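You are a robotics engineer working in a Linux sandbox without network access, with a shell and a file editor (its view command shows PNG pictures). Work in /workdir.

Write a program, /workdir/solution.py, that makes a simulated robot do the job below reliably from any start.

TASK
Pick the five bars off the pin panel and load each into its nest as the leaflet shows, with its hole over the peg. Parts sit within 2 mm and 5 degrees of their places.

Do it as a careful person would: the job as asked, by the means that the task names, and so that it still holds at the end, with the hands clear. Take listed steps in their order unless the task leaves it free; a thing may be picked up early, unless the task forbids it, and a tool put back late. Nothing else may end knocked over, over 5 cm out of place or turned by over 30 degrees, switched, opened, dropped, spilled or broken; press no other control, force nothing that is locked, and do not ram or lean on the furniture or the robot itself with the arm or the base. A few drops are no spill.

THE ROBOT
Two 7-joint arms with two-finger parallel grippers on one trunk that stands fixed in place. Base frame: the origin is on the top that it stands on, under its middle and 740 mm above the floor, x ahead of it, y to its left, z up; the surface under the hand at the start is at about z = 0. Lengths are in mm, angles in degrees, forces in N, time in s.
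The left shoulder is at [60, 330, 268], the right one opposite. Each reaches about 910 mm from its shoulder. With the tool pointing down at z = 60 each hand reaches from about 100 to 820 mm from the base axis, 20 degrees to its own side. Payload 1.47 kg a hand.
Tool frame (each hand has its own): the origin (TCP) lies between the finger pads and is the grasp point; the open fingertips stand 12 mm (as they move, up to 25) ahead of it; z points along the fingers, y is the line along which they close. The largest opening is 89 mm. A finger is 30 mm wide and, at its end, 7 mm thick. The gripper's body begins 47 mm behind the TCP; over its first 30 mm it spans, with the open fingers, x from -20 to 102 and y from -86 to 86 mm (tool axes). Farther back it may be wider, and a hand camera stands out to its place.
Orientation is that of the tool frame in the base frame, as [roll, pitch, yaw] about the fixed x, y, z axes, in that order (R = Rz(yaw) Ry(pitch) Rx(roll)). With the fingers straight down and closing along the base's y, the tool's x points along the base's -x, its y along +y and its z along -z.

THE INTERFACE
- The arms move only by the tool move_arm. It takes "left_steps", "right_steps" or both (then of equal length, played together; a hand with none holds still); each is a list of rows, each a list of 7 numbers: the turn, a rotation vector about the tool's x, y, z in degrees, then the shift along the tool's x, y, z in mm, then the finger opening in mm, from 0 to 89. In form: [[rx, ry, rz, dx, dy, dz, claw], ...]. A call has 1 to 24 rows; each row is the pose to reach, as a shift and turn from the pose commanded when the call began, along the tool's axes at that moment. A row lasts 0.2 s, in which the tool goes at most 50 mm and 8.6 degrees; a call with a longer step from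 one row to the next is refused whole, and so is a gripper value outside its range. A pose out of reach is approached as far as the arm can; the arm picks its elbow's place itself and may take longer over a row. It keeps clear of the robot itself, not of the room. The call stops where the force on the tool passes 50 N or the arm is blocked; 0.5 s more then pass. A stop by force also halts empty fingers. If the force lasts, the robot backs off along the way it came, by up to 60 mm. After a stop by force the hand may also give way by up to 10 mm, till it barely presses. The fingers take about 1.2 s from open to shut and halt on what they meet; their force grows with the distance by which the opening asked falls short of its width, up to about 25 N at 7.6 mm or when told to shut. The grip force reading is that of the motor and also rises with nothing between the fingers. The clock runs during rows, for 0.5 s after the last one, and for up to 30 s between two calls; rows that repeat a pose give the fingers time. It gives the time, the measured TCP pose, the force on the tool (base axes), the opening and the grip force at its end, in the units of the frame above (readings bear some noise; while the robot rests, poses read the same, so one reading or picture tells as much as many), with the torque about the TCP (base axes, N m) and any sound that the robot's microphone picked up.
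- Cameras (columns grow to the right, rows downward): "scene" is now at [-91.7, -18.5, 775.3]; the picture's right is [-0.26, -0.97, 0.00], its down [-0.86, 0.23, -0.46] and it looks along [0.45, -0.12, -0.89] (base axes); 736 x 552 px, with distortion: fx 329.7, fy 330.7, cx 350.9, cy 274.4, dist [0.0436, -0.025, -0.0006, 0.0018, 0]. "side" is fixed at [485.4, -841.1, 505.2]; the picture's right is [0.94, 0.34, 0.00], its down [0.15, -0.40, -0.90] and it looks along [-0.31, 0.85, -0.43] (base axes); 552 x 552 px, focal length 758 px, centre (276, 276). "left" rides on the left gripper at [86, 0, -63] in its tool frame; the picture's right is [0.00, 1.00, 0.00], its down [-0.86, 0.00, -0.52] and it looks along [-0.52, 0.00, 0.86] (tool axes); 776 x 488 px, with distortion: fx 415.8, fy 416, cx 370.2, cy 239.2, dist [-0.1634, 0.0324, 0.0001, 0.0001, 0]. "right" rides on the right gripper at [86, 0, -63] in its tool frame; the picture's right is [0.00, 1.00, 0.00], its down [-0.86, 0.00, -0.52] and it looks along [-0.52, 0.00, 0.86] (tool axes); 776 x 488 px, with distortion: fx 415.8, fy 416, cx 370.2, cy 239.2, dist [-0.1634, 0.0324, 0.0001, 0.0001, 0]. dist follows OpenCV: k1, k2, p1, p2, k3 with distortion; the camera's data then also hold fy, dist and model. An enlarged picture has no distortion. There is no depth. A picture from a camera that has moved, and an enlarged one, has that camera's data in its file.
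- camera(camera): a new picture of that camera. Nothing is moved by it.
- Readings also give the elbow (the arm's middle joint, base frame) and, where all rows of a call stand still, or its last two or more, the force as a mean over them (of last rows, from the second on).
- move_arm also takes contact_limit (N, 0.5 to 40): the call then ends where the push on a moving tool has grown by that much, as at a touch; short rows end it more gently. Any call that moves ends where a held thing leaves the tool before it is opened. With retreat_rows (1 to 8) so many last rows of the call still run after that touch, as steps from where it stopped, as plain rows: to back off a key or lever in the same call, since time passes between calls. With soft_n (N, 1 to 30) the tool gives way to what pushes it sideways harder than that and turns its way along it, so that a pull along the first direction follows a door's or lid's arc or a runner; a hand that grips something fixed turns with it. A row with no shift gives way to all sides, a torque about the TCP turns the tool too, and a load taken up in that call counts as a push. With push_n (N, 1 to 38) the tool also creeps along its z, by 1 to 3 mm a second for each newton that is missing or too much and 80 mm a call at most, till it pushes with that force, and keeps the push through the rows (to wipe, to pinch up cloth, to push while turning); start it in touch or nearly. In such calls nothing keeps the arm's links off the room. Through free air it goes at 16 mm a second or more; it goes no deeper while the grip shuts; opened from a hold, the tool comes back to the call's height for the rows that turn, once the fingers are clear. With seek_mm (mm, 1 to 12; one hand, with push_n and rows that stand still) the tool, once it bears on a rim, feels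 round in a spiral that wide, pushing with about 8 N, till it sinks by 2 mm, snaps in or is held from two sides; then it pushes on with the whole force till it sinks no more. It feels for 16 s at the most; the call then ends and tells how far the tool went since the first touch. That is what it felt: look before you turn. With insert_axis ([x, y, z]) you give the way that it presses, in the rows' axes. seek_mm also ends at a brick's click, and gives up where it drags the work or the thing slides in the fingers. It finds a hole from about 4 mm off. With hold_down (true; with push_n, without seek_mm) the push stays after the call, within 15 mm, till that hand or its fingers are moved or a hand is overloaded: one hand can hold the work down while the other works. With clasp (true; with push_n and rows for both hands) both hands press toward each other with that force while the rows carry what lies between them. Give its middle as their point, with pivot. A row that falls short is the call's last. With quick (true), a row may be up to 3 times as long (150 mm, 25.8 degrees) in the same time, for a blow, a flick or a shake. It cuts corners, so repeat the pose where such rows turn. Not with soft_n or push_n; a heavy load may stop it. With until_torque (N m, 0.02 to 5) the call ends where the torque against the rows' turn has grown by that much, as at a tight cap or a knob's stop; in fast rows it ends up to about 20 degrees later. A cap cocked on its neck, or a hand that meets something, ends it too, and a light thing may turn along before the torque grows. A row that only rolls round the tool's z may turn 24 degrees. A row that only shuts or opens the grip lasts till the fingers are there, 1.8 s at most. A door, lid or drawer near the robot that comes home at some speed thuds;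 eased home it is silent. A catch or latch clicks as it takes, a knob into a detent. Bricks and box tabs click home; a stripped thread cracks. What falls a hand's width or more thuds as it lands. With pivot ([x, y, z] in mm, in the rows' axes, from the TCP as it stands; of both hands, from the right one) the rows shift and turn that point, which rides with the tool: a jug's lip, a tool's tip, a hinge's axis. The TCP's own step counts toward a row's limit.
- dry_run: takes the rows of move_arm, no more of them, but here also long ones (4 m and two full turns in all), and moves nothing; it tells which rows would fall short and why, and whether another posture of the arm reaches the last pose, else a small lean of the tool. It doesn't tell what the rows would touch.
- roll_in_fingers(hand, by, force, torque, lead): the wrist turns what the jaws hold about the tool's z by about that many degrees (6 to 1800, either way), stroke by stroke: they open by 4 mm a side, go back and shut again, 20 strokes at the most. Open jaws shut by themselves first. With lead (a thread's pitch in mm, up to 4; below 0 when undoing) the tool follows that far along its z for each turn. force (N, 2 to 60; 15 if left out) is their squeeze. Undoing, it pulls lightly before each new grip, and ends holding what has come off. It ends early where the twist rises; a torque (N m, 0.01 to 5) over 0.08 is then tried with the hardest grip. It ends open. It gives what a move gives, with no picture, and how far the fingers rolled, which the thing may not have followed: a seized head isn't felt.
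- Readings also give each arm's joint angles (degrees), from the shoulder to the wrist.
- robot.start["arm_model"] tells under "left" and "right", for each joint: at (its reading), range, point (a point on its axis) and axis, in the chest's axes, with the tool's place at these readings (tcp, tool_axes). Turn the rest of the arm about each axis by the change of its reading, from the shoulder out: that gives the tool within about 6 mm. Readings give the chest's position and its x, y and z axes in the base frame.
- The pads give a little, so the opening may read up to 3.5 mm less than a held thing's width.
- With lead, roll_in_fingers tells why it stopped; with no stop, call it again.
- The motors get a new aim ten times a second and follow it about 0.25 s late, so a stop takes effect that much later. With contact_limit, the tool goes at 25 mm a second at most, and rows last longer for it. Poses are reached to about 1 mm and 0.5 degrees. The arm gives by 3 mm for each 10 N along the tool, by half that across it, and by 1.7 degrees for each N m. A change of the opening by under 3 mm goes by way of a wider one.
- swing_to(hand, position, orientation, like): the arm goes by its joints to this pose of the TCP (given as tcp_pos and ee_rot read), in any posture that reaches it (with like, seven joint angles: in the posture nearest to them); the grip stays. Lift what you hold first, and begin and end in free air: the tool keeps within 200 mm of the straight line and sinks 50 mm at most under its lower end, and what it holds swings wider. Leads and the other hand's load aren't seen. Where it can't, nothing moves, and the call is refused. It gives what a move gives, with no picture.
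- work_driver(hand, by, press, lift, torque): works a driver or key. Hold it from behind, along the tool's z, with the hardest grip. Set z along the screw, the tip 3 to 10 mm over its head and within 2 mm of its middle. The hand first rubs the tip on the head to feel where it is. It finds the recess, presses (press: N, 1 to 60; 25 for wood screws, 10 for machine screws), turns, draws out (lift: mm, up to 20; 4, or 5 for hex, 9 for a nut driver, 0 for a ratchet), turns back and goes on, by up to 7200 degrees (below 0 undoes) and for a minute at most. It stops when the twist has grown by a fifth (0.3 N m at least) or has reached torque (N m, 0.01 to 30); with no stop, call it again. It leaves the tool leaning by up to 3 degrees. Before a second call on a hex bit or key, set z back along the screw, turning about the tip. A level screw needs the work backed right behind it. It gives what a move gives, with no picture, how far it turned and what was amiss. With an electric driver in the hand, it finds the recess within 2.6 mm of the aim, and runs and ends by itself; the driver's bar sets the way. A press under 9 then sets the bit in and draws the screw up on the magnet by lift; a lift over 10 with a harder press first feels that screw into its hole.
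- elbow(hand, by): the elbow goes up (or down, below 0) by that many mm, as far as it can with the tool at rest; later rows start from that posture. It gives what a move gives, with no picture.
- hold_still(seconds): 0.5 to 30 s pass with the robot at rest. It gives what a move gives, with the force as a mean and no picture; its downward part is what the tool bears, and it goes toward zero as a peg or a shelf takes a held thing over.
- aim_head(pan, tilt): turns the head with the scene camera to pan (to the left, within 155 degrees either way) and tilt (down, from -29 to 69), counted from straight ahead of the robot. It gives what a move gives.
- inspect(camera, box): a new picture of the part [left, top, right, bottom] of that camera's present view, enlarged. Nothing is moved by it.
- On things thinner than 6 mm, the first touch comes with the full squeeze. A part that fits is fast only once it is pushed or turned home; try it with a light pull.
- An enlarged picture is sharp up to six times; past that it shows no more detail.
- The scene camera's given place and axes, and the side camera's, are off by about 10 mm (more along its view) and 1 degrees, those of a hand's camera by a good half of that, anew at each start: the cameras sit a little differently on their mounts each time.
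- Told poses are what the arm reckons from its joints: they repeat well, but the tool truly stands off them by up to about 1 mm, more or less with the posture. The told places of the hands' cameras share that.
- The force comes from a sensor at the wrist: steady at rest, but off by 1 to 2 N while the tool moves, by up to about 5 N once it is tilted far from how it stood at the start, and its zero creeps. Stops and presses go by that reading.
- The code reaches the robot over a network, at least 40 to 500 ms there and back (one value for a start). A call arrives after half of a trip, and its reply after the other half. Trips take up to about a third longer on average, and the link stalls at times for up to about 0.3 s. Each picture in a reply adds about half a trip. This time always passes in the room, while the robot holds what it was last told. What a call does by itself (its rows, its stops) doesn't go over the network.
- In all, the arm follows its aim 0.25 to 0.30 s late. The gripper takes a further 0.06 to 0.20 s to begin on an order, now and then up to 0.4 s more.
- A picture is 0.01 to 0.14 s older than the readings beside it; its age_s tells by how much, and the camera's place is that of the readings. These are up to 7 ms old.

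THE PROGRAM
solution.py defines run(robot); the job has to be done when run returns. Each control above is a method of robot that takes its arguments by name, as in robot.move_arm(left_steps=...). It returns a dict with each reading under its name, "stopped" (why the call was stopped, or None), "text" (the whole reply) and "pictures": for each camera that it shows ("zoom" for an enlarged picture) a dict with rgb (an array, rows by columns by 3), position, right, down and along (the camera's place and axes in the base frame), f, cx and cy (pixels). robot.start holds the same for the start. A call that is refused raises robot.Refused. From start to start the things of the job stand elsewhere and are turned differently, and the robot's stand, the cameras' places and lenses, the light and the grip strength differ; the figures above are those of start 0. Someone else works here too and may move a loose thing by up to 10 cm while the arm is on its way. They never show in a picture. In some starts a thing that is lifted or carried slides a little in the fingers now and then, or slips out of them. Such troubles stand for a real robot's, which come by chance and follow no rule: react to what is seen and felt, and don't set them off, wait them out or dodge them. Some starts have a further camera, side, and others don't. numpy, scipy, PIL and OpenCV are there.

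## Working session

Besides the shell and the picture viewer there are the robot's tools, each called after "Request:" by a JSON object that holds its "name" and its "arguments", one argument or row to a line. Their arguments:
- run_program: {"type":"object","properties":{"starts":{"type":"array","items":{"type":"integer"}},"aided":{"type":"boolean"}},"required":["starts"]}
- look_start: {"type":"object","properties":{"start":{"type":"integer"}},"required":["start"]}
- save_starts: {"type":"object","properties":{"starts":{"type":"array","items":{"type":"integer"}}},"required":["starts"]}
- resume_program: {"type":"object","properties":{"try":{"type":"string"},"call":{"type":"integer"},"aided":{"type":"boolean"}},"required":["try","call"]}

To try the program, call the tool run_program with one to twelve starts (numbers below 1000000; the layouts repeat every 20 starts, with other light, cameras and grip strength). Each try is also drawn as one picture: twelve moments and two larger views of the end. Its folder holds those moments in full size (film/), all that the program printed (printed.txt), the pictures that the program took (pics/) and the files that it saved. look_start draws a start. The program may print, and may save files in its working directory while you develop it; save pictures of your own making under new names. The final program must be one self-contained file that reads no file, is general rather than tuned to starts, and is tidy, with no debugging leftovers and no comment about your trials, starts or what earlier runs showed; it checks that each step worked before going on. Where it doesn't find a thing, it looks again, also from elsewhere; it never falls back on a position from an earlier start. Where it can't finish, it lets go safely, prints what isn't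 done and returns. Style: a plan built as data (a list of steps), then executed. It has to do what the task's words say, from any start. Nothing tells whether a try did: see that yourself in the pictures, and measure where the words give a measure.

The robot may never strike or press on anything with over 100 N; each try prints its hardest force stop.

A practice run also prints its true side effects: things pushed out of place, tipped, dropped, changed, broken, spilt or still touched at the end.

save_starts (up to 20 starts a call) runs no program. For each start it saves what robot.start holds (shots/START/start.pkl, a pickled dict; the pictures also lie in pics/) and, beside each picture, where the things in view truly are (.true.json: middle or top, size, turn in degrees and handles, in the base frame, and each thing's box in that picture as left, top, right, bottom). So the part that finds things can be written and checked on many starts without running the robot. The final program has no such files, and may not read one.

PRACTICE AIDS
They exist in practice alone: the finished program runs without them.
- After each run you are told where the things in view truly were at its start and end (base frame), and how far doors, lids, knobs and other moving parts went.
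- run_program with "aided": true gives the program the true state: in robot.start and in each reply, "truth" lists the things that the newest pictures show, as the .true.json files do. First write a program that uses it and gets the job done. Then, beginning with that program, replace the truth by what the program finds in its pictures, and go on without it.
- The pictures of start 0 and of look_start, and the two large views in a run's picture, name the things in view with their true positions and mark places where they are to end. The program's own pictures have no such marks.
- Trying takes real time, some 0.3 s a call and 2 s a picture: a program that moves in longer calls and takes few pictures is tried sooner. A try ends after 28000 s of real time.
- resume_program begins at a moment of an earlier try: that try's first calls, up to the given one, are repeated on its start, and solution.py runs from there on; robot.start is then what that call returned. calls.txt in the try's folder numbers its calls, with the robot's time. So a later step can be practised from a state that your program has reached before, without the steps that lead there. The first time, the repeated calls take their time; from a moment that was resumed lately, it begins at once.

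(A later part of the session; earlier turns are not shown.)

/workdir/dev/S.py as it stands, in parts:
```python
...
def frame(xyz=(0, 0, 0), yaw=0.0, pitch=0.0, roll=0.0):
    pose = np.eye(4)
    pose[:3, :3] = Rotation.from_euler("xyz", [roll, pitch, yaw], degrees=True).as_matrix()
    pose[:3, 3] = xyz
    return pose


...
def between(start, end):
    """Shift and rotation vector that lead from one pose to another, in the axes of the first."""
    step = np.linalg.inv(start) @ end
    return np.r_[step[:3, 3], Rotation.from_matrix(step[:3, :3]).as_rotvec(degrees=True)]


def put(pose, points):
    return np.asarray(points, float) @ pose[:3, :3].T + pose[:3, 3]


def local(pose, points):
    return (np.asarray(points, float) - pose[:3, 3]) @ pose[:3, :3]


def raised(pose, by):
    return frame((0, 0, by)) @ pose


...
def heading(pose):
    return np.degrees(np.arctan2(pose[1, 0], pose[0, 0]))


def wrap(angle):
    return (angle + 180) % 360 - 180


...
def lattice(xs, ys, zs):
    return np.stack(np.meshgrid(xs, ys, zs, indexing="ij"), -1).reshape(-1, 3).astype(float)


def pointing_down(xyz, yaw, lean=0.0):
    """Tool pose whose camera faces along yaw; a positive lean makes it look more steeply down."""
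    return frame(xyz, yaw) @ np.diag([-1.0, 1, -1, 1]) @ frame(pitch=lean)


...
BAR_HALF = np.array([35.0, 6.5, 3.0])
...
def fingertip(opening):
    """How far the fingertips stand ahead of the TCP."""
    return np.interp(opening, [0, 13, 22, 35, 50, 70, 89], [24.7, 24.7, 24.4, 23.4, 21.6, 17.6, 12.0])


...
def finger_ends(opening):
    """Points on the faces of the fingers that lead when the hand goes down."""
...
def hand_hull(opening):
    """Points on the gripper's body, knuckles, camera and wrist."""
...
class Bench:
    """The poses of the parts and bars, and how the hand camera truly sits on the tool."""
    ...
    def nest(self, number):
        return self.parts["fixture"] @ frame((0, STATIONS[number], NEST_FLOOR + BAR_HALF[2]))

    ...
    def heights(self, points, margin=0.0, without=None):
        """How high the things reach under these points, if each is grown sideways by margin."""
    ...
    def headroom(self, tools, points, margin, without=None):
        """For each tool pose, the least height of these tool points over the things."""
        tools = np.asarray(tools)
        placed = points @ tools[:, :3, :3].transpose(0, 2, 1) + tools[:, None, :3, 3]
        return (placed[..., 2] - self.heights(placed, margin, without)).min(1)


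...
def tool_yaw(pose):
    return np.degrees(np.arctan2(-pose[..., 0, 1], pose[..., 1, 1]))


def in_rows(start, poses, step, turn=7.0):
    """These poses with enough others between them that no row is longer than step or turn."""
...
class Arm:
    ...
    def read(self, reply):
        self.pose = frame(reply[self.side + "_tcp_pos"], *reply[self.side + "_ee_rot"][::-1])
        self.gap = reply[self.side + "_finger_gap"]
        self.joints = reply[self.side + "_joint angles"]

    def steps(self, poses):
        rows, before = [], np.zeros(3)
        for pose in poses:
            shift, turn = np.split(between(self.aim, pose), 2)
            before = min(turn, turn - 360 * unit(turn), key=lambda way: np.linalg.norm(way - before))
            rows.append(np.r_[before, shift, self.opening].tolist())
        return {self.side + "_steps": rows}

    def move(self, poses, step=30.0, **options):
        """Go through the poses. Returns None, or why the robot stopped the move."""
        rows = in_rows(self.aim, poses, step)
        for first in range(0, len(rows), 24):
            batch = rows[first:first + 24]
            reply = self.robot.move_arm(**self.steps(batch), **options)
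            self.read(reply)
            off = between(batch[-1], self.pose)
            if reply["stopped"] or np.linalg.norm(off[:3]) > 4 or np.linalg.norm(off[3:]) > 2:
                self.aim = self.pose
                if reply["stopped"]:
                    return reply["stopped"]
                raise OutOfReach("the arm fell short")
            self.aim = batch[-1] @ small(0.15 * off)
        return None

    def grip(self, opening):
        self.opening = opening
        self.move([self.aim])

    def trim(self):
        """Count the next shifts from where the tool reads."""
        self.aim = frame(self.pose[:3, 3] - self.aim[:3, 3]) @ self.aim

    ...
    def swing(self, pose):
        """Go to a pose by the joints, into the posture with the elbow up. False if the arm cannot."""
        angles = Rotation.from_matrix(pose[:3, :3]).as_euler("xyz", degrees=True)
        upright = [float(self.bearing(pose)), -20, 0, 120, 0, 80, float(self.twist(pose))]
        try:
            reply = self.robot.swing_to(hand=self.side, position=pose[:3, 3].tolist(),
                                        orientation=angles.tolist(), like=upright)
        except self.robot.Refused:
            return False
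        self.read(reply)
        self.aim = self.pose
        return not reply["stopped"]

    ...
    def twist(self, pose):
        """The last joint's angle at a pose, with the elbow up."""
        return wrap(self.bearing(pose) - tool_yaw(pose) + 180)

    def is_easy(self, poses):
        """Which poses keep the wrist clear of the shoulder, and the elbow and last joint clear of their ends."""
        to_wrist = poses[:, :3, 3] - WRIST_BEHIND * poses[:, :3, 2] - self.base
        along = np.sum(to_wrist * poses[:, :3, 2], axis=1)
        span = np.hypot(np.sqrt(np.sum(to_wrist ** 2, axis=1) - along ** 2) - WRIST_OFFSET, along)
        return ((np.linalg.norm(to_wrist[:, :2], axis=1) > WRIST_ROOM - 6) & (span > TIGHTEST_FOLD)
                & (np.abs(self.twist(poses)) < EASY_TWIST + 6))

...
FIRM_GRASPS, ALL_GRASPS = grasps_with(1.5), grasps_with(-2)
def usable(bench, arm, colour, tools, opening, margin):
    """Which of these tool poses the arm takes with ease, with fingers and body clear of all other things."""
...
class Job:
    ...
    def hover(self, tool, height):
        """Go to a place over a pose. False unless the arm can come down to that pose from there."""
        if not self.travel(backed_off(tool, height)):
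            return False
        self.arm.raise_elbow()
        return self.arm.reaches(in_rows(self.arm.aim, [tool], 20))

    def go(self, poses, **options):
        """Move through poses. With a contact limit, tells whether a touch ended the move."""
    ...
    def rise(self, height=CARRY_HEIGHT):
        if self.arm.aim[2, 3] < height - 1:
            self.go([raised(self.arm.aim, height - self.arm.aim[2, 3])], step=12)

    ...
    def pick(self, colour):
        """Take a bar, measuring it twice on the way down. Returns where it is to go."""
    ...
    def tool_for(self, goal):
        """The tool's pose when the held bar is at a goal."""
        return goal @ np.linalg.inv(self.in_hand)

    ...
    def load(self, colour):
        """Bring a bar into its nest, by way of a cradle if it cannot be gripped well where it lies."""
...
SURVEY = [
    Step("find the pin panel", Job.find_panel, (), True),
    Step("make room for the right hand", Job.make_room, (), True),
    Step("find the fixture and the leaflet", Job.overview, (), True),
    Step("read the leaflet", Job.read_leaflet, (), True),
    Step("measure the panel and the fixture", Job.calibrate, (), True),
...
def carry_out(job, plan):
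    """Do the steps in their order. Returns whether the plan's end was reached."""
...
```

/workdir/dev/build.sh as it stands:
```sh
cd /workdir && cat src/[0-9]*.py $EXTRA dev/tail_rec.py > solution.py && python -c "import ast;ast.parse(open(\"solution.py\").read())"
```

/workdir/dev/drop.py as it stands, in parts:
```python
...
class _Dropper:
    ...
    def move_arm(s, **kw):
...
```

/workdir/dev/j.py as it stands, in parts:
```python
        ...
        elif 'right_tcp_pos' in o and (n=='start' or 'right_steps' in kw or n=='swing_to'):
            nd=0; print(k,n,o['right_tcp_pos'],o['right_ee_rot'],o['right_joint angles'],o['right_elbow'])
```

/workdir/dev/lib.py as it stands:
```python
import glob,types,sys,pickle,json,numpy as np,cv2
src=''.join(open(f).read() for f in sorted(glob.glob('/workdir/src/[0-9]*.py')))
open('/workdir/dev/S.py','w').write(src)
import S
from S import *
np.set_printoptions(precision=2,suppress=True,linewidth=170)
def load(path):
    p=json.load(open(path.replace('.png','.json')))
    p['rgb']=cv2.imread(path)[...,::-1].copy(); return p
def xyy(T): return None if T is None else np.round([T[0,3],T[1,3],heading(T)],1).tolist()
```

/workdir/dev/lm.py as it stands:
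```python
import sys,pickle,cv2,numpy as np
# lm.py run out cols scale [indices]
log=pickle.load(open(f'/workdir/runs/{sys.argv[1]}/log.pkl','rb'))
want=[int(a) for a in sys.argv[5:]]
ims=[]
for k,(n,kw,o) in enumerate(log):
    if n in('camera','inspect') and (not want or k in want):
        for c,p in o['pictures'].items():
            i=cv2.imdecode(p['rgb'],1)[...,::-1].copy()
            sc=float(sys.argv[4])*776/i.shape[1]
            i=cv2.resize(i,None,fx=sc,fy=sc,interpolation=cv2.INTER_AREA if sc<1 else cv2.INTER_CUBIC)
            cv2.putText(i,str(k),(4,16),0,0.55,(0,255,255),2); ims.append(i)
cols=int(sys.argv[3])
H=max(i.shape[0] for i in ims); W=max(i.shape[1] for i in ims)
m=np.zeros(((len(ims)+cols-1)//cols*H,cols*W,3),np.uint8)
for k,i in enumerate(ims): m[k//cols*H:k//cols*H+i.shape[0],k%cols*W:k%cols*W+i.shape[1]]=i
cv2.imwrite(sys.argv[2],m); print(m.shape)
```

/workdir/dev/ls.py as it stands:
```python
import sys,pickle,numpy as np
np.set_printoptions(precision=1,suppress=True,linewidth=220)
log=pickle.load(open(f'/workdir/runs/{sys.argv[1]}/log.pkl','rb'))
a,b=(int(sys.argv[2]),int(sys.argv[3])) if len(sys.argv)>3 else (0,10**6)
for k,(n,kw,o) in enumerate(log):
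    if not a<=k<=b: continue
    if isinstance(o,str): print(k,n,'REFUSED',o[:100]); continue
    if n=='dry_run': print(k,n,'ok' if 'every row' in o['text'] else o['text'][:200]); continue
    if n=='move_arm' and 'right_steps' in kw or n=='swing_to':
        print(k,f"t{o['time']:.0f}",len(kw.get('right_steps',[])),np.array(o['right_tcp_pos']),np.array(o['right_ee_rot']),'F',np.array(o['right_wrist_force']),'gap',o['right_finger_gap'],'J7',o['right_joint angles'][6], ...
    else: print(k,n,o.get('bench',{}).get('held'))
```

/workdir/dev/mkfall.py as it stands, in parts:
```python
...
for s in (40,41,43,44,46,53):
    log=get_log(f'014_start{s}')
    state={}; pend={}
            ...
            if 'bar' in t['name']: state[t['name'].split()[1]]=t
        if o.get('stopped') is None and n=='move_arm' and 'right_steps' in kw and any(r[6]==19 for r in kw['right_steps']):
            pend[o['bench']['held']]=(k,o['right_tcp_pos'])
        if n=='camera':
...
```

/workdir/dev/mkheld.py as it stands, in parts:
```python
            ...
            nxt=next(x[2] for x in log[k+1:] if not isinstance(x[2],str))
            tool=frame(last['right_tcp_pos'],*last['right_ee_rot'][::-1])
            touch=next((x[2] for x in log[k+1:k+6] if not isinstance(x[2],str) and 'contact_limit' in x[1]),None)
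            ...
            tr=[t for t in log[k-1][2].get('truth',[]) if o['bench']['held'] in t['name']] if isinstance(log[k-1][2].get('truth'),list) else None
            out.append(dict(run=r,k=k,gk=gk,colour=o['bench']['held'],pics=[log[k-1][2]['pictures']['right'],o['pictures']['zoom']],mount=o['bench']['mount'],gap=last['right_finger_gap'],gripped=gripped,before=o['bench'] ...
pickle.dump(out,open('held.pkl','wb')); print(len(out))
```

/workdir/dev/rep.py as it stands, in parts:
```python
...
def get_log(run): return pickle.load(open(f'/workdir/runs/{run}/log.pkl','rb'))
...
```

```bash
cd /workdir/dev; cat > t30.py <<'E'
from rep import *
class FA(Arm):
    def __init__(s): s.base=np.array([60.,-330,268])
def bench_of(o):
    b=Bench(); b.parts=dict(o['parts']); b.bars=dict(o['bars']); b.head_pan=heading(b.parts['panel']); return b
if __name__=='__main__':
  log=get_log('015_start110'); b=bench_of(log[-1][2]['bench']); a=FA(); B=b.bars['blue']
  T=B@ALL_GRASPS
  print(a.is_easy(T).sum(),len(T),(b.headroom(T,finger_ends(18),0.8,'blue')>0.6).sum(),(b.headroom(T,hand_hull(18),4,'blue')>4).sum(),usable(b,a,'blue',T,18,0.8).sum())
  print(a.twist(T[:2]), b.parts['leaflet'],b.parts['panel'])
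  ok=a.is_easy(T)&(b.headroom(T,finger_ends(18),0.8,'blue')>0.6)
  print(b.headroom(T[ok],hand_hull(18),4,'blue').max(), np.unique(tool_yaw(T[ok]).round()))
  print(log[0][2]['arm_model']['right'])
E
python t30.py; cd ..; python dev/lm.py 015_start110 dev/a.png 2 1.0 $(python dev/ls.py 015_start110 0 26 | grep camera | cut -d' ' -f1 | tr '\n' ' ')
```

```text
3018 3770 144 3770 144
[-131.83   48.17] [[   0.98    0.22    0.    310.94]
 [  -0.22    0.98   -0.   -224.76]
 [  -0.      0.      1.      0.  ]
 [   0.      0.      0.      1.  ]] [[  1.     0.     0.   205.9 ]
 [ -0.     1.    -0.   -25.59]
 [ -0.     0.     1.    -0.07]
 [  0.     0.     0.     1.  ]]
61.29118198570609 [-172.    8.]
{'at': [-58.72, -32.94, 32.7, 118.49, 17.03, 90.08, 149.58], 'range': [[-175.0, 175.0], [-116.0, 118.0], [-175.0, 175.0], [-3.0, 181.0], [-175.0, 175.0], [-95.0, 178.0], [-175.0, 175.0]], 'point': [[60.0, -330.0, 0.0], [60.0, -330.0, 0.0], [-22.7, -193.9, 245.9], [20.8, -210.8, 270.0], [327.7, -364.3, 344.6], [327.7, -364.3, 344.6], [393.2, -402.8, 247.7]], 'axis': [[0.0, 0.0, 1.0], [0.8546, 0.5192, 0.0], [-0.2823, 0.4647, 0.8393], [0.4837, 0.8245, -0.2938], [0.8628, -0.5055, 0.0017], [0.5055, 0.8628, -0.001], [-0.0002, -0.001, -1.0]], 'slides': [False, False, False, False, False, False, False], 'tcp': [393.2, -402.9, 97.9], 'tool_axes': [[-1.0, -0.001, 0.0002], [-0.001, 1.0, -0.001], [-0.0002, -0.001, -1.0]]}
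(1464, 1552, 3)
```

View /workdir/dev/a.png

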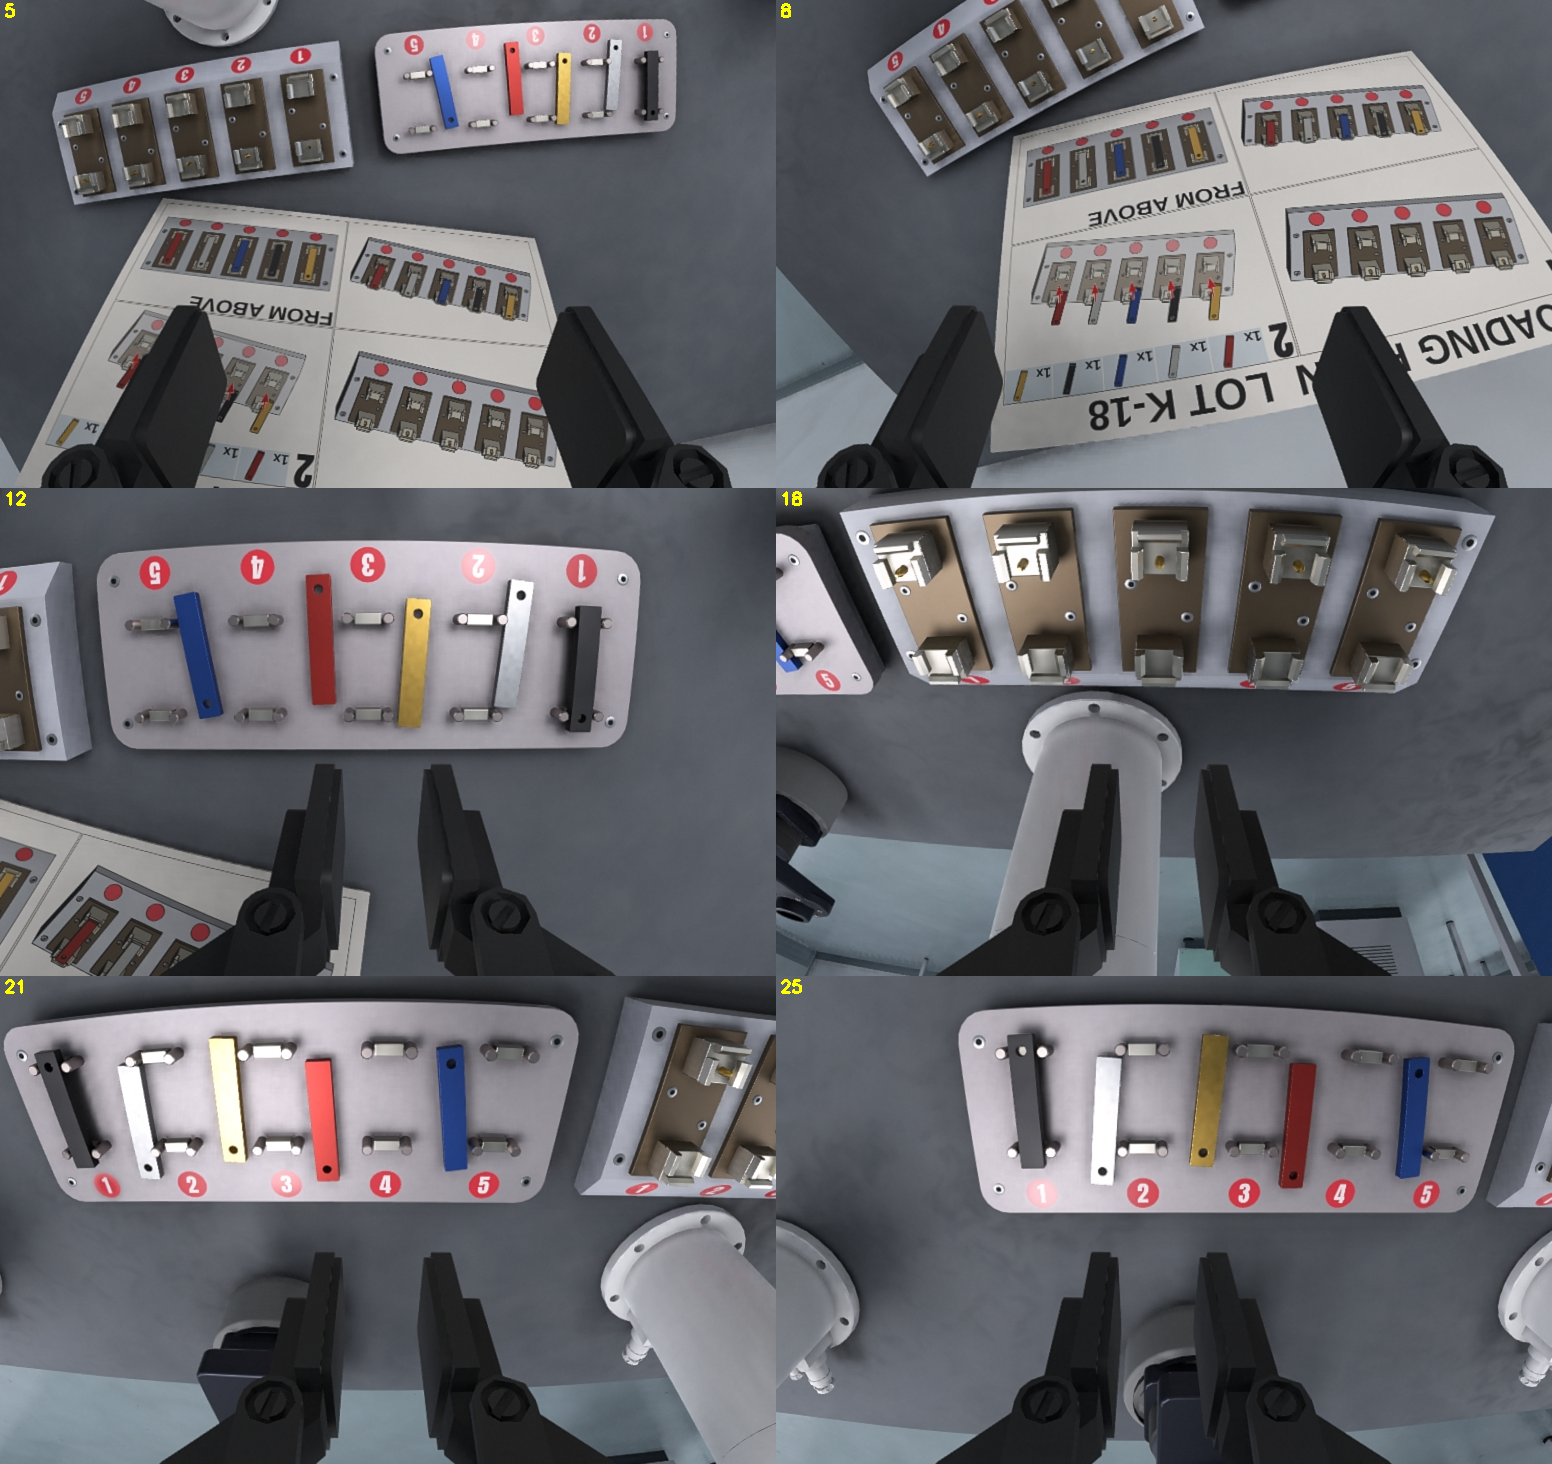

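```bash
cd /workdir/dev; cat > t31.py <<'E'
from t30 import *
log=get_log('015_start110'); b=bench_of(log[-1][2]['bench']); a=FA()
print(put(b.parts['leaflet'],[[0,-210,0],[0,210,0]]), b.parts['fixture'][:3,3])
for n in range(5):
    N=b.nest(n); T=N@FIRM_GRASPS
    e=a.is_easy(T); f=b.headroom(T,finger_ends(18),1.6,'blue')>0.6; b2=copy(b); b2.bars={}; f=b2.headroom(T,finger_ends(18),1.6)>0.6; h=b2.headroom(T,hand_hull(18),4)
    print(n,N[:3,3],(e&f).sum(),(e&f&(h>4)).sum(),h[e&f].max() if (e&f).any() else None,np.unique(tool_yaw(T[e&f]).round()),np.unique(np.degrees(np.arcsin(T[e&f,0,2])).round()),'twists',np.unique(a.twist(T[f]).round(-1)))
E
python t31.py
```

```text
[[ 264.87 -429.65    0.  ]
 [ 357.01  -19.88    0.  ]] [ 208.5  -375.7     0.07]
0 [ 208.73 -255.7    49.07] 19 19 50.056316600526344 [180.] [-18. -15. -12.  -9.] twists [-160. -150. -140. -130.   20.   30.   40.   50.]
1 [ 208.61 -315.7    49.07] 11 6 18.2575562805783 [180.] [-18. -15. -12.] twists [-180. -170.    0.   10.]
2 [ 208.5  -375.7    49.07] 17 0 0.7196769718560034 [180.] [-18. -15. -12.] twists [-40. -30. -20. -10. 140. 150. 160. 170.]
3 [ 208.39 -435.7    49.07] 60 26 50.418476957926245 [ -0. 180.] [-18. -15. -12.  -9.] twists [-60. -50. -40. -30. -20. 120. 130. 140. 150. 160.]
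4 [ 208.28 -495.7    49.07] 192 192 66.19999999999999 [ -0. 180.] [-18. -15. -12.  -9.  -6.  -3.   0.   3.] twists [-70. -60. -50. -40. 110. 120. 130. 140.]
```

```bash
cd /workdir/dev; cat > t32.py <<'E'
from t30 import *
for s in (40,41,43):
    log=get_log(f'014_start{s}'); last=None; lk=0
    for k,(n,kw,o) in enumerate(log):
        if isinstance(o,str): continue
        for t in o.get('truth') or []:
            if t['name']=='leaflet':
                c=(t['centre'],t['yaw'])
                if last is not None and c!=last:
                    L=o['bench']['parts']['leaflet']
                    print(s,lk,k,last,'->',c,'est',put(L,(76.8,0,133)).round(1),round(heading(L)-90,1))
                    for j in range(max(lk,k-14),k):
                        n2,kw2,o2=log[j]
                        if n2=='move_arm' and 'right_steps' in kw2:
                            T=frame(o2['right_tcp_pos'],*o2['right_ee_rot'][::-1]); 
                            print('     ',j,local(L,T[:3,3]).round(),np.round(o2['right_ee_rot']),round(wrap(tool_yaw(T)-heading(L))),o2['right_finger_gap'],o2['right_wrist_force'],o2['bench']['held'],(o2['stopped'] or '')[:40])
                        elif n2 not in('dry_run',): print('     ',j,n2)
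                last=c; lk=k
    del log
E
python t32.py | head -120
```

```text
40 526 527 ([521.0, -167.0, 133.0], -96.0) -> ([528.0, -167.0, 133.0], -97.0) est [ 500.1 -165.5  133. ] -95.9
40 528 529 ([528.0, -167.0, 133.0], -97.0) -> ([529.0, -167.0, 133.0], -97.0) est [ 500.1 -165.5  133. ] -95.9
      528 dropped_camera
40 594 595 ([529.0, -167.0, 133.0], -97.0) -> ([530.0, -167.0, 133.0], -97.0) est [ 500.1 -165.5  133. ] -95.9
41 210 211 ([427.0, -114.0, 133.0], -49.0) -> ([434.0, -108.0, 133.0], -49.0) est [ 411.3 -127.4  133. ] -48.6
41 286 287 ([434.0, -108.0, 133.0], -49.0) -> ([435.0, -108.0, 133.0], -49.0) est [ 411.3 -127.4  133. ] -48.6
41 514 515 ([435.0, -108.0, 133.0], -49.0) -> ([435.0, -107.0, 133.0], -49.0) est [ 411.3 -127.4  133. ] -48.6
41 590 591 ([435.0, -107.0, 133.0], -49.0) -> ([436.0, -107.0, 133.0], -49.0) est [ 411.3 -127.4  133. ] -48.6
43 279 280 ([410.0, -121.0, 133.0], -50.0) -> ([418.0, -113.0, 133.0], -52.0) est [ 393.9 -133.3  133. ] -50.1
43 281 282 ([418.0, -113.0, 133.0], -52.0) -> ([418.0, -112.0, 133.0], -52.0) est [ 393.9 -133.3  133. ] -50.1
      281 dropped_camera
```

```bash
cd /workdir/dev; cat > t32.py <<'E'
from t30 import *
for s,a,z in ((40,520,528),(41,204,212),(43,273,281)):
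    log=get_log(f'014_start{s}'); print(s)
    for j in range(a,z):
        n2,kw2,o2=log[j]
        if isinstance(o2,str): print('   ',j,n2,'refused'); continue
        L=o2['bench']['parts']['leaflet']
        if n2 in('move_arm','swing_to','elbow'):
            T=frame(o2['right_tcp_pos'],*o2['right_ee_rot'][::-1]); 
            print('     ',j,n2,len(kw2.get('right_steps',[])),'tcp',local(L,T[:3,3]).round(),'wrist',local(L,put(T,[0,0,-247])).round(),'elbow',local(L,o2['right_elbow']).round(),np.round(o2['right_ee_rot']),round(wrap(tool_yaw(T)-heading(L))),o2['right_finger_gap'],o2['right_wrist_force'],o2['bench']['held'],(o2['stopped'] or '')[:40])
        else: print('     ',j,n2)
    del log
E
python t32.py; grep -n leaflet -A8 ../shots/0/pics/000_scene.true.json | head -30
```

```text
40
      520 dropped_camera
      521 dry_run
      522 move_arm 23 tcp [-16.  86. 187.] wrist [ -2.  98. 433.] elbow [-409.  -18.  487.] [180.   4.  36.] -138 88.9 [0.6, -0.2, -0.2] None 
      523 dry_run
      524 move_arm 4 tcp [ 28. 184. 187.] wrist [ 41. 196. 433.] elbow [-346.   21.  458.] [180.   4.  36.] -138 88.9 [0.3, -0.3, -0.2] None 
      525 dropped_camera
      526 dry_run
      527 move_arm 16 tcp [ 62.  94. 185.] wrist [ 36.  71. 429.] elbow [-371.  -19.  496.] [180.  -8.  36.] -138 89.2 [-0.5, 1.0, 1.4] None 
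41
      204 dry_run
      205 move_arm 14 tcp [  31. -155.  187.] wrist [  46. -165.  433.] elbow [-299.   47.  563.] [180.   4.   2.] 140 88.8 [-0.1, -0.2, 0.2] None 
      206 dropped_camera
      207 dry_run
      208 move_arm 16 tcp [ -52. -202.  184.] wrist [ -78. -181.  429.] elbow [-425.   26.  542.] [180.  -8.   2.] 140 88.8 [-0.4, 0.2, -0.2] None 
      209 dropped_camera
      210 dry_run
      211 move_arm 21 tcp [ 49.   3. 187.] wrist [ 65.  -3. 434.] elbow [-337.   46.  563.] [-180.    4.   23.] 161 88.8 [-0.2, -0.4, 0.2] None 
43
      273 dry_run
      274 move_arm 1 tcp [ -75. -173.  360.] wrist [ -57. -168.  606.] elbow [-446.  -24.  516.] [-180.    4.   56.] -164 88.5 [-0.3, -0.1, 0.2] None 
    275 swing_to refused
      276 dry_run
      277 move_arm 16 tcp [ 80. 224. 283.] wrist [ 47. 214. 528.] elbow [-335.   32.  563.] [-180.   -8.   56.] -164 88.5 [-0.2, 0.2, 0.1] None 
      278 dropped_camera
      279 dry_run
      280 move_arm 13 tcp [ 85. 131. 186.] wrist [ 52. 122. 431.] elbow [-333.   25.  562.] [180.  -8.  56.] -164 88.9 [-1.2, 0.1, 3.8] None 
1:{"time_s": 0.0, "things": [{"name": "drilled brass bar", "centre": [209.0, 98.0, 27.0], "size": [13.0, 70.0, 6.0], "yaw": 87.0, "tilt": 0, "foot_top_z": [24.0, 30.0], "box": [257, 308, 266, 337]}, {"name": "drilled black bar", "centre": [205.0, 195.0, 34.0], "size": [13.0, 70.0, 6.0], "yaw": -90.0, "tilt": 0, "foot_top_z": [31.0, 37.0], "box": [213, 318, 223, 348]}, {"name": "drilled blue bar", "centre": [205.0, -45.0, 34.0], "size": [13.0, 70.0, 6.0], "yaw": -90.0, "tilt": 0, "foot_top_z": [31.0, 37.0], "box": [314, 295, 326, 323]}, {"name": "drilled steel bar", "centre": [205.0, 135.0, 34.0], "size": [13.0, 70.0, 6.0], "yaw": 90.0, "tilt": 0, "foot_top_z": [31.0, 37.0], "box": [240, 312, 249, 342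]}, {"name": "drilled red bar", "centre": [201.0, 37.0, 27.0], "size": [13.0, 70.0, 6.0], "yaw": 90.0, "tilt": 0, "foot_top_z": [24.0, 30.0], "box": [282, 305, 293, 333]}, {"name": "leaflet", "centre": [521.0, -167.0, 133.0], "size": [420.0, 193.0, 265.0], "yaw": -96.0, "tilt": 0, "foot_top_z": [0.0, 265.0], "box": [242, 106, 423, 241]}]}
```

```bash
cd /workdir/dev; cat > g2.py <<'E'
from t30 import *
from functools import lru_cache
import time
TURNS=[frame(yaw=y)[:4] for y in (0,90,180,270)]
@lru_cache
def any_grasps(half):
    hx,hy,hz=half; tip=fingertip(2*hy)
    face=lattice(np.arange(-hx+0.5,hx,1.0),[0],np.arange(-hz+0.5,hz,1.0))
    tools,costs=[],[]
    for lean in range(-48,49,6):
        R=pointing_down((0,0,0),0,lean)
        P=lattice(np.arange(-hx-13,hx+13.1,1.5),[0],np.arange(-hz-0,hz+9,0.8))
        loc=local(R,face[None]-P[:,None]); inside=(np.abs(loc[...,0])<14.5)&(loc[...,2]<0)
        area=inside.sum(1); deep=np.where(inside,hz-face[:,2]+0.5,0).max(1); mid=(inside*face[:,0]).sum(1)/np.maximum(area,1)
        ok=(area>=18)&(deep>=3)
        for p,a,m in zip(P[ok],area[ok],mid[ok]):
            T=R.copy(); T[:3,3]=p-tip*R[:3,2]; tools.append(T); costs.append((abs(m)+6)/a**0.5)
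    return np.array(tools),np.array(costs)
def options(bar):
    for roll,yaw in product((0,90,180,270),(0,90,180,270)):
        R=frame(roll=roll)@frame(yaw=yaw); F=bar@R
        if F[2,2]>0.6 and abs(F[2,1])<0.6:
            half=tuple(np.round(np.abs(R[:3,:3]).T@BAR_HALF,1)); G,c=any_grasps(half); yield half,R@G,c
def rescue(b,a,colour,fam=(6.5,3,35),clear=(1.5,),margin=0.8):
    bar=b.bars[colour]; best=None
    for half,G,c in options(bar):
        if half[1] not in fam: continue
        T=bar@G; tilt=np.degrees(np.arccos(-T[:,2,2])); k=(tilt<36)&a.is_easy(T)
        T,c=T[k],c[k]+tilt[k]/60
        if not len(T): continue
        for cl in clear:
            op=2*half[1]+2*cl
            pts=finger_ends(op)+[0,0,fingertip(2*half[1])-fingertip(op)]
            ok=b.headroom(T,pts,margin,colour)>0.6
            if ok.any(): ok[ok]=b.headroom(T[ok],hand_hull(op),2,colour)>2
            if ok.any() and (best is None or c[ok].min()<best[0]): best=(c[ok].min(),half[1],T[ok][c[ok].argmin()])
    return best
BODY=lattice(np.linspace(-35,35,29),[-6.5,0,6.5],[0])
if __name__=='__main__':
    rng=np.random.default_rng(0); a=FA()
    print([len(any_grasps(h)[0]) for h in ((35,6.5,3),(35,3,6.5),(6.5,35,3))])
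    for run in ('015_start100','015_start110','015_start103'):
        log=get_log(run); b=bench_of(log[-1][2]['bench']); del log
        for name,z,X in (('panel',24,(-45,35)),('fixture',32,(-30,30)),('fixture',28,(-30,30)),('gap',0,(-70,60))):
            res=[]; t=time.time(); tries=0
            while len(res)<25 and tries<30000:
                tries+=1
                part=b.parts['panel' if name=='gap' else name]; y=rng.uniform(-200,-158) if name=='gap' else rng.uniform(-150,150)
                B=part@frame((rng.uniform(*X),y,z+3),rng.uniform(-180,180)); b.bars={}
                h=b.heights(put(B,BODY))
                if h.max()>z+0.5 or (h>z-0.5).mean()<0.4: continue
                b.bars={'red':B}; r=rescue(b,a,'red',(6.5,)); r2=r or rescue(b,a,'red',(35,))
                res.append((r is not None,r2 is not None,r2[0] if r2 else 0))
                if not r2: print('      none',local(part,B[:3,3]).round(),round(wrap(heading(B)-heading(part))))
            res=np.array(res); print(run,name,z,len(res),'cross %.2f any %.2f'%tuple(res[:,:2].mean(0)),'cost',np.percentile(res[:,2],[50,90]),round(time.time()-t,1))
E
python g2.py
```

```text
[9979, 18962, 2721]
015_start100 panel 24 25 cross 1.00 any 1.00 cost [1.87 2.62] 2.0
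      none [   5. -104.   35.] 71
      none [-10.  -9.  35.] 84
      none [-9. 29. 35.] 85
      none [-17. -38.  35.] -33
      none [  4. -52.  35.] 55
015_start100 fixture 32 25 cross 0.76 any 0.80 cost [2.98 5.2 ] 0.8
      none [ 9. 90. 31.] -4
      none [  2. -88.  31.] 180
      none [ 5. 90. 31.] 2
      none [12. 30. 31.] -3
      none [ 1. 91. 31.] 179
      none [ 14. -28.  31.] -179
      none [-19. -90.  31.] 4
      none [  9. -31.  31.] 3
      none [-19.  28.  31.] -180
      none [ -5. -29.  31.] -178
      none [-2. 30. 31.] -178
      none [ 3. 30. 31.] 1
      none [-17. -28.  31.] 179
      none [ 8. 89. 31.] 3
015_start100 fixture 28 25 cross 0.44 any 0.44 cost [0.   6.82] 2.2
      none [  19. -175.    3.] 7
      none [  27. -175.    3.] -7
      none [   7. -173.    3.] 179
      none [  13. -174.    3.] 169
      none [ -26. -182.    3.] 4
      none [   9. -177.    3.] -174
      none [ -36. -180.    3.] 8
      none [  16. -179.    3.] -5
      none [  11. -183.    3.] 179
015_start100 gap 0 25 cross 0.64 any 0.64 cost [2.28 6.34] 1.9
015_start110 panel 24 25 cross 1.00 any 1.00 cost [1.77 3.49] 2.0
      none [ 7.  8. 35.] 61
      none [10. 15. 35.] 64
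      none [-5. 58. 35.] 72
      none [  5. -54.  35.] -121
      none [ 9. 36. 35.] 83
      none [16. 34. 35.] -28
      none [   8. -105.   35.] -130
015_start110 fixture 32 25 cross 0.68 any 0.72 cost [1.94 3.81] 0.8
      none [-16. -31.  31.] -178
      none [  3. -32.  31.] 0
      none [-14.  29.  31.] 178
      none [ 14. -91.  31.] -179
      none [-10. -28.  31.] 0
      none [ 28. -28.  31.] -178
      none [-16. -30.  31.] -178
      none [-19.  88.  31.] -179
      none [21. 30. 31.] -180
      none [11. 29. 31.] 180
      none [11. 91. 31.] 179
      none [-12.  91.  31.] 0
      none [-14.  90.  31.] 177
      none [-1. 30. 31.] 178
      none [-8. 90. 31.] 0
015_start110 fixture 28 25 cross 0.32 any 0.40 cost [0.   6.93] 2.1
      none [  29. -173.    3.] 168
      none [   1. -175.    3.] -2
      none [  15. -176.    3.] -174
      none [  19. -180.    3.] 3
      none [  12. -175.    3.] -171
      none [  21. -177.    3.] 172
      none [ -66. -167.    3.] 150
      none [ -36. -176.    3.] -10
      none [   4. -177.    3.] 173
015_start110 gap 0 25 cross 0.56 any 0.64 cost [1.52 4.24] 0.9
015_start103 panel 24 25 cross 1.00 any 1.00 cost [2.5  3.45] 1.1
      none [-20.  25.  35.] -30
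015_start103 fixture 32 25 cross 0.92 any 0.96 cost [2.05 3.87] 2.1
      none [17. 89. 31.] -3
      none [-8. 90. 31.] -1
      none [-2. 88. 31.] 0
      none [-15. -90.  31.] 179
      none [-8. 91. 31.] 179
      none [ 9. 31. 31.] 1
      none [ -5. -91.  31.] 2
      none [13. 30. 31.] 177
      none [ 0. 30. 31.] -3
015_start103 fixture 28 25 cross 0.64 any 0.64 cost [3.87 6.17] 3.7
      none [ -35. -175.    3.] 171
      none [ -35. -171.    3.] 8
      none [ -23. -168.    3.] 176
      none [  11. -180.    3.] 178
      none [   0. -178.    3.] -176
      none [  -1. -168.    3.] -3
      none [ -19. -172.    3.] 0
      none [  -1. -179.    3.] 179
      none [  15. -172.    3.] 173
      none [   9. -176.    3.] 172
      none [ -31. -175.    3.] 8
015_start103 gap 0 25 cross 0.48 any 0.56 cost [0.84 5.83] 0.8/workdir/dev/g2.py:28: RuntimeWarning: invalid value encountered in arccos
  T=bar@G; tilt=np.degrees(np.arccos(-T[:,2,2])); k=(tilt<36)&a.is_easy(T)
```

```bash
cd /workdir/dev; cat > exp_drag.py <<'E'


def true_of(robot, colour):
    o = robot.camera(camera='right')
    return [(t['centre'], t['yaw'], t['tilt']) for t in o['truth'] if colour in t['name']]
def drag(job, colour, bar, lean, shift, turn, force, facing=180):
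    arm = job.arm; arm.opening = 0
    yaw = heading(bar) + (0 if abs(wrap(heading(bar) - facing)) < 90 else 180)
    R = pointing_down((0, 0, 0), yaw, lean)
    corners = put(R, lattice([-15.5, 15.5], [0], [24.7])); low = corners[corners[:, 2].argmin()] if lean else corners.mean(0)
    tool = frame(bar[:3, 3] + (0, 0, 3) - low) @ R
    job.hover(tool, 50); print('before', colour, true_of(job.robot, colour))
    job.go([raised(tool, 8)], step=9); arm.trim()
    print('  touched', job.go([raised(tool, -4)], step=1.0, contact_limit=3), between(tool, arm.pose))
    start = arm.aim; goal = frame(bar[:3, 3] + bar[:3, 0] * shift, turn) @ frame(-bar[:3, 3]) @ start
    rows = [start] * 3 + in_rows(start, [goal], 2.0, 2.0)
    o = job.robot.move_arm(**arm.steps(rows[:24]), push_n=force); arm.read(o); arm.aim = arm.pose
    print('  drag', lean, shift, turn, force, o['right_wrist_force'], o['stopped'], between(start, arm.pose))
    job.go([raised(arm.aim, 50)], step=10); print('after ', colour, true_of(job.robot, colour))
    return frame(bar[:3, 0] * shift) @ bar
def lay(job, colour, goal):
    arm = job.arm; job.pick(colour)
    tool = job.tool_for(goal); job.hover(tool, 40); job.go([raised(tool, 8)], step=9); arm.trim()
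    job.go([raised(tool, -4)], step=1.0, contact_limit=3); job.held = None; arm.grip(20); job.rise(130)
def run(robot):
    job = Job(robot); carry_out(job, SURVEY); b = job.bench
    red = b.bars['red']; s = np.sign(red[0, 0])
    drag(job, 'red', red, 0, 10 * s, 0, 6); drag(job, 'red', red, 20, -10 * s, 0, 6)
    drag(job, 'red', red, 0, 0, 10, 10)
    job.arm.grip(22)
    g = b.parts['panel'] @ frame((100, -100, 3), 180 * (b.bars['steel'][0, 0] < 0)); lay(job, 'steel', g)
    drag(job, 'steel', g, 0, 20, 0, 6); drag(job, 'steel', g, 20, -20, 0, 6); drag(job, 'steel', g, 0, 0, 30, 10)
    job.arm.grip(22)
    g = b.parts['fixture'] @ frame((0, 90, 36), 180 * (b.bars['black'][0, 0] < 0)); lay(job, 'black', g)
    g = raised(g, -5)
    drag(job, 'black', g, -15, 20, 0, 6); drag(job, 'black', g, -15, -20, 0, 12)
E
cd ..; EXTRA=dev/exp_drag.py sh dev/build.sh
```

```text
(no output)
```

Request:
{"name": "run_program", "arguments": {
  "starts": [0],
  "aided": true
}}

```text
start 0: the program crashed; ended at 69 s after 43 calls; force stops 0; side effects: none; picture: runs/016_start0/film.png
truly, at the start (base frame, mm): drilled brass bar middle [209.0, 98.0, 27.0], turned 87.0 degrees; drilled black bar middle [205.0, 195.0, 34.0], turned -90.0 degrees; drilled blue bar middle [205.0, -45.0, 34.0], turned -90.0 degrees; drilled steel bar middle [205.0, 135.0, 34.0], turned 90.0 degrees; drilled red bar middle [201.0, 37.0, 27.0], turned 90.0 degrees; leaflet middle [521.0, -167.0, 133.0], turned -96.0 degrees
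truly, at the end (base frame, mm): drilled brass bar middle [209.0, 98.0, 27.0], turned 87.0 degrees; drilled black bar middle [205.0, 195.0, 34.0], turned -90.0 degrees; drilled blue bar middle [205.0, -45.0, 34.0], turned -90.0 degrees; drilled steel bar middle [205.0, 135.0, 34.0], turned 90.0 degrees; drilled red bar middle [201.0, 40.0, 27.0], turned 91.0 degrees; leaflet middle [521.0, -167.0, 133.0], turned -96.0 degrees
before red [([201.0, 37.0, 27.0], 90.0, 0)]
  touched True [ 0.43  0.28  0.14 -0.3   0.3   0.07]
  drag 0 -10.0 0 6 [-1.6, 0.5, 5.7] None [ 9.61 -1.55  0.14  0.2  -0.2  -0.3 ]
after  red [([210.0, 39.0, 27.0], 91.0, 0)]
before red [([210.0, 39.0, 27.0], 91.0, 0)]
  touched True [ 0.46  0.02  0.54 -0.13  0.1   0.07]
  drag 20 10.0 0 6 [3.0, 0.4, 7.9] None [-6.37 -2.33 -2.34  0.33  0.3   0.19]
Traceback (most recent call last):
  File "solution.py", line 1557, in run
    try: _run(r)
         ~~~~^^^
  File "solution.py", line 1514, in run
    drag(job, 'red', red, 0, 10 * s, 0, 6); drag(job, 'red', red, 20, -10 * s, 0, 6)
                                            ~~~~^^^^^^^^^^^^^^^^^^^^^^^^^^^^^^^^^^^^
  File "solution.py", line 1505, in drag
    job.go([raised(arm.aim, 50)], step=10); print('after ', colour, true_of(job.robot, colour))
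    ~~~~~~^^^^^^^^^^^^^^^^^^^^^^^^^^^^^^^^
  File "solution.py", line 1103, in go
    stop = self.arm.move(poses, **options)
  File "solution.py", line 869, in move
    raise OutOfReach("the arm fell short")
<run_path>.OutOfReach: the arm fell short
```

```bash
cd /workdir; python dev/ls.py 016_start0 26 44; python - <<'E'
import pickle
log=pickle.load(open('/workdir/runs/016_start0/log.pkl','rb'))
for k in (42,43): print(k,log[k][1],log[k][2]['text'][-700:])
s=open('/workdir/dev/exp_drag.py').read()
a=s.index("    start = arm.aim;"); z=s.index("    job.go([raised(arm.aim, 50)]")
s=s[:a]+'''    job.go([raised(arm.aim, -force / 3.3)])
    start = arm.aim; goal = frame(bar[:3, 3] + bar[:3, 0] * shift, turn) @ frame(-bar[:3, 3]) @ start; p0 = arm.pose
    print('  pressed', _R.log[-1][2]['right_wrist_force'])
    st = job.go([goal], step=2.0, contact_limit=7); o = _R.log[-1][2]
    print('  drag', lean, shift, turn, force, o['right_wrist_force'], st, (arm.pose - p0)[:3, 3])
'''+s[z:]
s=s.replace("drag(job, 'red', red, 0, 10 * s, 0, 6); drag(job, 'red', red, 20, -10 * s, 0, 6)\n    drag(job, 'red', red, 0, 0, 10, 10)","drag(job, 'red', red, 0, 10 * s, 0, 5); drag(job, 'red', red, -15, -10 * s, 0, 5)")
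open('/workdir/dev/exp_drag.py','w').write(s)
E
EXTRA=dev/exp_drag.py sh dev/build.sh
```

```text
26 t45 6 [201.7  36.3 105.8] [179.7  -0.3   0.3] F [-0.1  0.7  0.3] gap 0.0 J7 68.6  
27 dry_run ok
28 camera None
29 t47 5 [201.4  36.4  62.9] [179.6  -0.3   0.3] F [0.  0.5 0.4] gap 0.0 J7 70.2  
30 t50 13 [201.4  36.7  54.5] [179.7  -0.3   0.3] F [0.1 0.2 0.4] gap 0.0 J7 70.6 CL stopped in row 11 (right hand)
31 t52 8 [211.   38.3  54.4] [179.9  -0.1   0.6] F [-1.6  0.5  5.7] gap 0.0 J7 68.6  
32 t54 5 [211.2  37.  102.1] [179.9  -0.2   0.5] F [-0.6  0.4 -0.2] gap 0.0 J7 67.1  
33 camera None
34 elbow None
35 dry_run ok
36 t58 6 [207.5  36.7 108. ] [-180.   -19.7    0.4] F [0.3 0.4 0.6] gap 0.0 J7 98.6  
37 elbow None
38 dry_run ok
39 camera None
40 t62 5 [206.7  36.8  66.5] [179.9 -20.1   0.3] F [0.4 0.4 0.3] gap 0.0 J7 108.4  
41 t65 13 [207.7  37.   58.1] [179.9 -20.1   0.3] F [0.5 0.1 1.1] gap 0.0 J7 110.3 CL stopped in row 12 (right hand)
42 t67 8 [200.9  39.3  58.1] [-179.7  -20.4    0.1] F [3.  0.4 7.9] gap 0.0 J7 111.9  
43 t69 5 [198.4  37.2 103.9] [180.  -20.2   0.4] F [-0.1  0.4  0.3] gap 0.0 J7 101.1  
44 end None
42 {'right_steps': [[1.266633160486929e-17, -1.9906669255961783e-15, -2.318494989349244e-17, 0.0, -7.105427357601002e-15, 1.0658141036401503e-14, 0.0], [1.266633160486929e-17, -1.9906669255961783e-15, -2.318494989349244e-17, 0.0, -7.105427357601002e-15, 1.0658141036401503e-14, 0.0], [1.266633160486929e-17, -1.9906669255961783e-15, -2.318494989349244e-17, 0.0, -7.105427357601002e-15, 1.0658141036401503e-14, 0.0], [1.266633160486929e-17, -1.9906669255961783e-15, -2.318494989349244e-17, -1.87859694637757, 0.0037750835422087903, -0.6861918549539539, 0.0], [1.266633160486929e-17, -1.9906669255961783e-15, -2.318494989349244e-17, -3.7571938927551116, 0.007550167084424686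, -1.3723837099079432, 0.0], [1.8499995805295164e-17, -1.9906669255961783e-15, -2.105012870121782e-17, -5.63579083913271, 0.011325250626640582, -2.0585755648619113, 0.0], [1.266633160486929e-17, -1.9906669255961783e-15, -2.318494989349244e-17, -7.514387785510252, 0.015100334168863583, -2.7447674198158776, 0.0], [2.5090373329336152e-17, -5.07436230163696e-15, -2.5791458722600385e-17, -9.392984731887822, 0.01887541771107948, -3.430959274769865, 0.0]], 'push_n': 6} 0.0]
left_wrist_force: [0.1, 0.2, 0.3]
left_torque: [-0.03, 0.02, 0.0]
left_finger_gap: 89.0
left_grasp_force: 0.1
left_joint angles: [62.5, -52.9, -37.6, 98.0, -35.4, 122.9, -163.5]
left_elbow: [-8.1, 530.0, 478.1]
right_tcp_pos: [200.9, 39.3, 58.1]
right_ee_rot: [-179.7, -20.4, 0.1]
right_wrist_force: [3.0, 0.4, 7.9]
right_torque: [-0.05, 0.05, -0.02]
right_finger_gap: 0.0
right_grasp_force: 18.9
right_joint angles: [56.3, 3.7, 18.4, 146.6, -42.9, 31.3, 111.9]
right_elbow: [84.1, -264.0, 557.0]
right joints allow a turn about the tool's z of: [60.0, -290.0]
chest position: [-0.1, 0.2, 268.1]
chest axes: [[1.0, 0.0, 0.0001], [0.0, 1.0, 0.0], [-0.0001, 0.0, 1.0]]
head pan, tilt: [-0.7, 62.0]
43 {'right_steps': [[-7.928276875933961e-18, -2.3170643767706163e-15, -1.1567099083923565e-17, 3.485720473218123, -0.04907574596821007, -9.372691414622878, 0.0], [-7.928276875933961e-18, -2.3170643767706163e-15, -1.1567099083923565e-17, 6.9714409464362745, -0.09815149193642014, -18.74538282924576, 0.0], [-7.928276875933961e-18, -2.3170643767706163e-15, -2.3991140808390427e-17, 10.457161419654398, -0.1472272379046231, -28.11807424386864, 0.0], [-7.928276875933961e-18, -5.397859595336961e-15, -1.6186736129115583e-17, 13.942881892872549, -0.19630298387283318, -37.490765658491526, 0.0], [-7.928276875933961e-18, -5.397859595336961e-15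, -1.6186736129115583e-17, 17.4286023660907, -0.24537872984103615, -46.863457073114404, 0.0]]} .0, 180.0]
left_wrist_force: [0.1, 0.1, 0.3]
left_torque: [-0.02, 0.01, 0.0]
left_finger_gap: 89.0
left_grasp_force: 0.1
left_joint angles: [62.5, -52.9, -37.6, 98.0, -35.4, 122.9, -163.5]
left_elbow: [-8.1, 530.0, 478.1]
right_tcp_pos: [198.4, 37.2, 103.9]
right_ee_rot: [180.0, -20.2, 0.4]
right_wrist_force: [-0.1, 0.4, 0.3]
right_torque: [-0.08, 0.0, -0.03]
right_finger_gap: 0.0
right_grasp_force: 20.2
right_joint angles: [56.9, -4.9, 19.7, 146.9, -30.9, 36.9, 101.1]
right_elbow: [58.0, -299.9, 564.1]
right joints allow a turn about the tool's z of: [70.0, -270.0]
chest position: [-0.1, 0.2, 268.1]
chest axes: [[1.0, 0.0, 0.0], [0.0, 1.0, 0.0], [0.0, 0.0, 1.0]]
head pan, tilt: [-0.7, 62.0]
```

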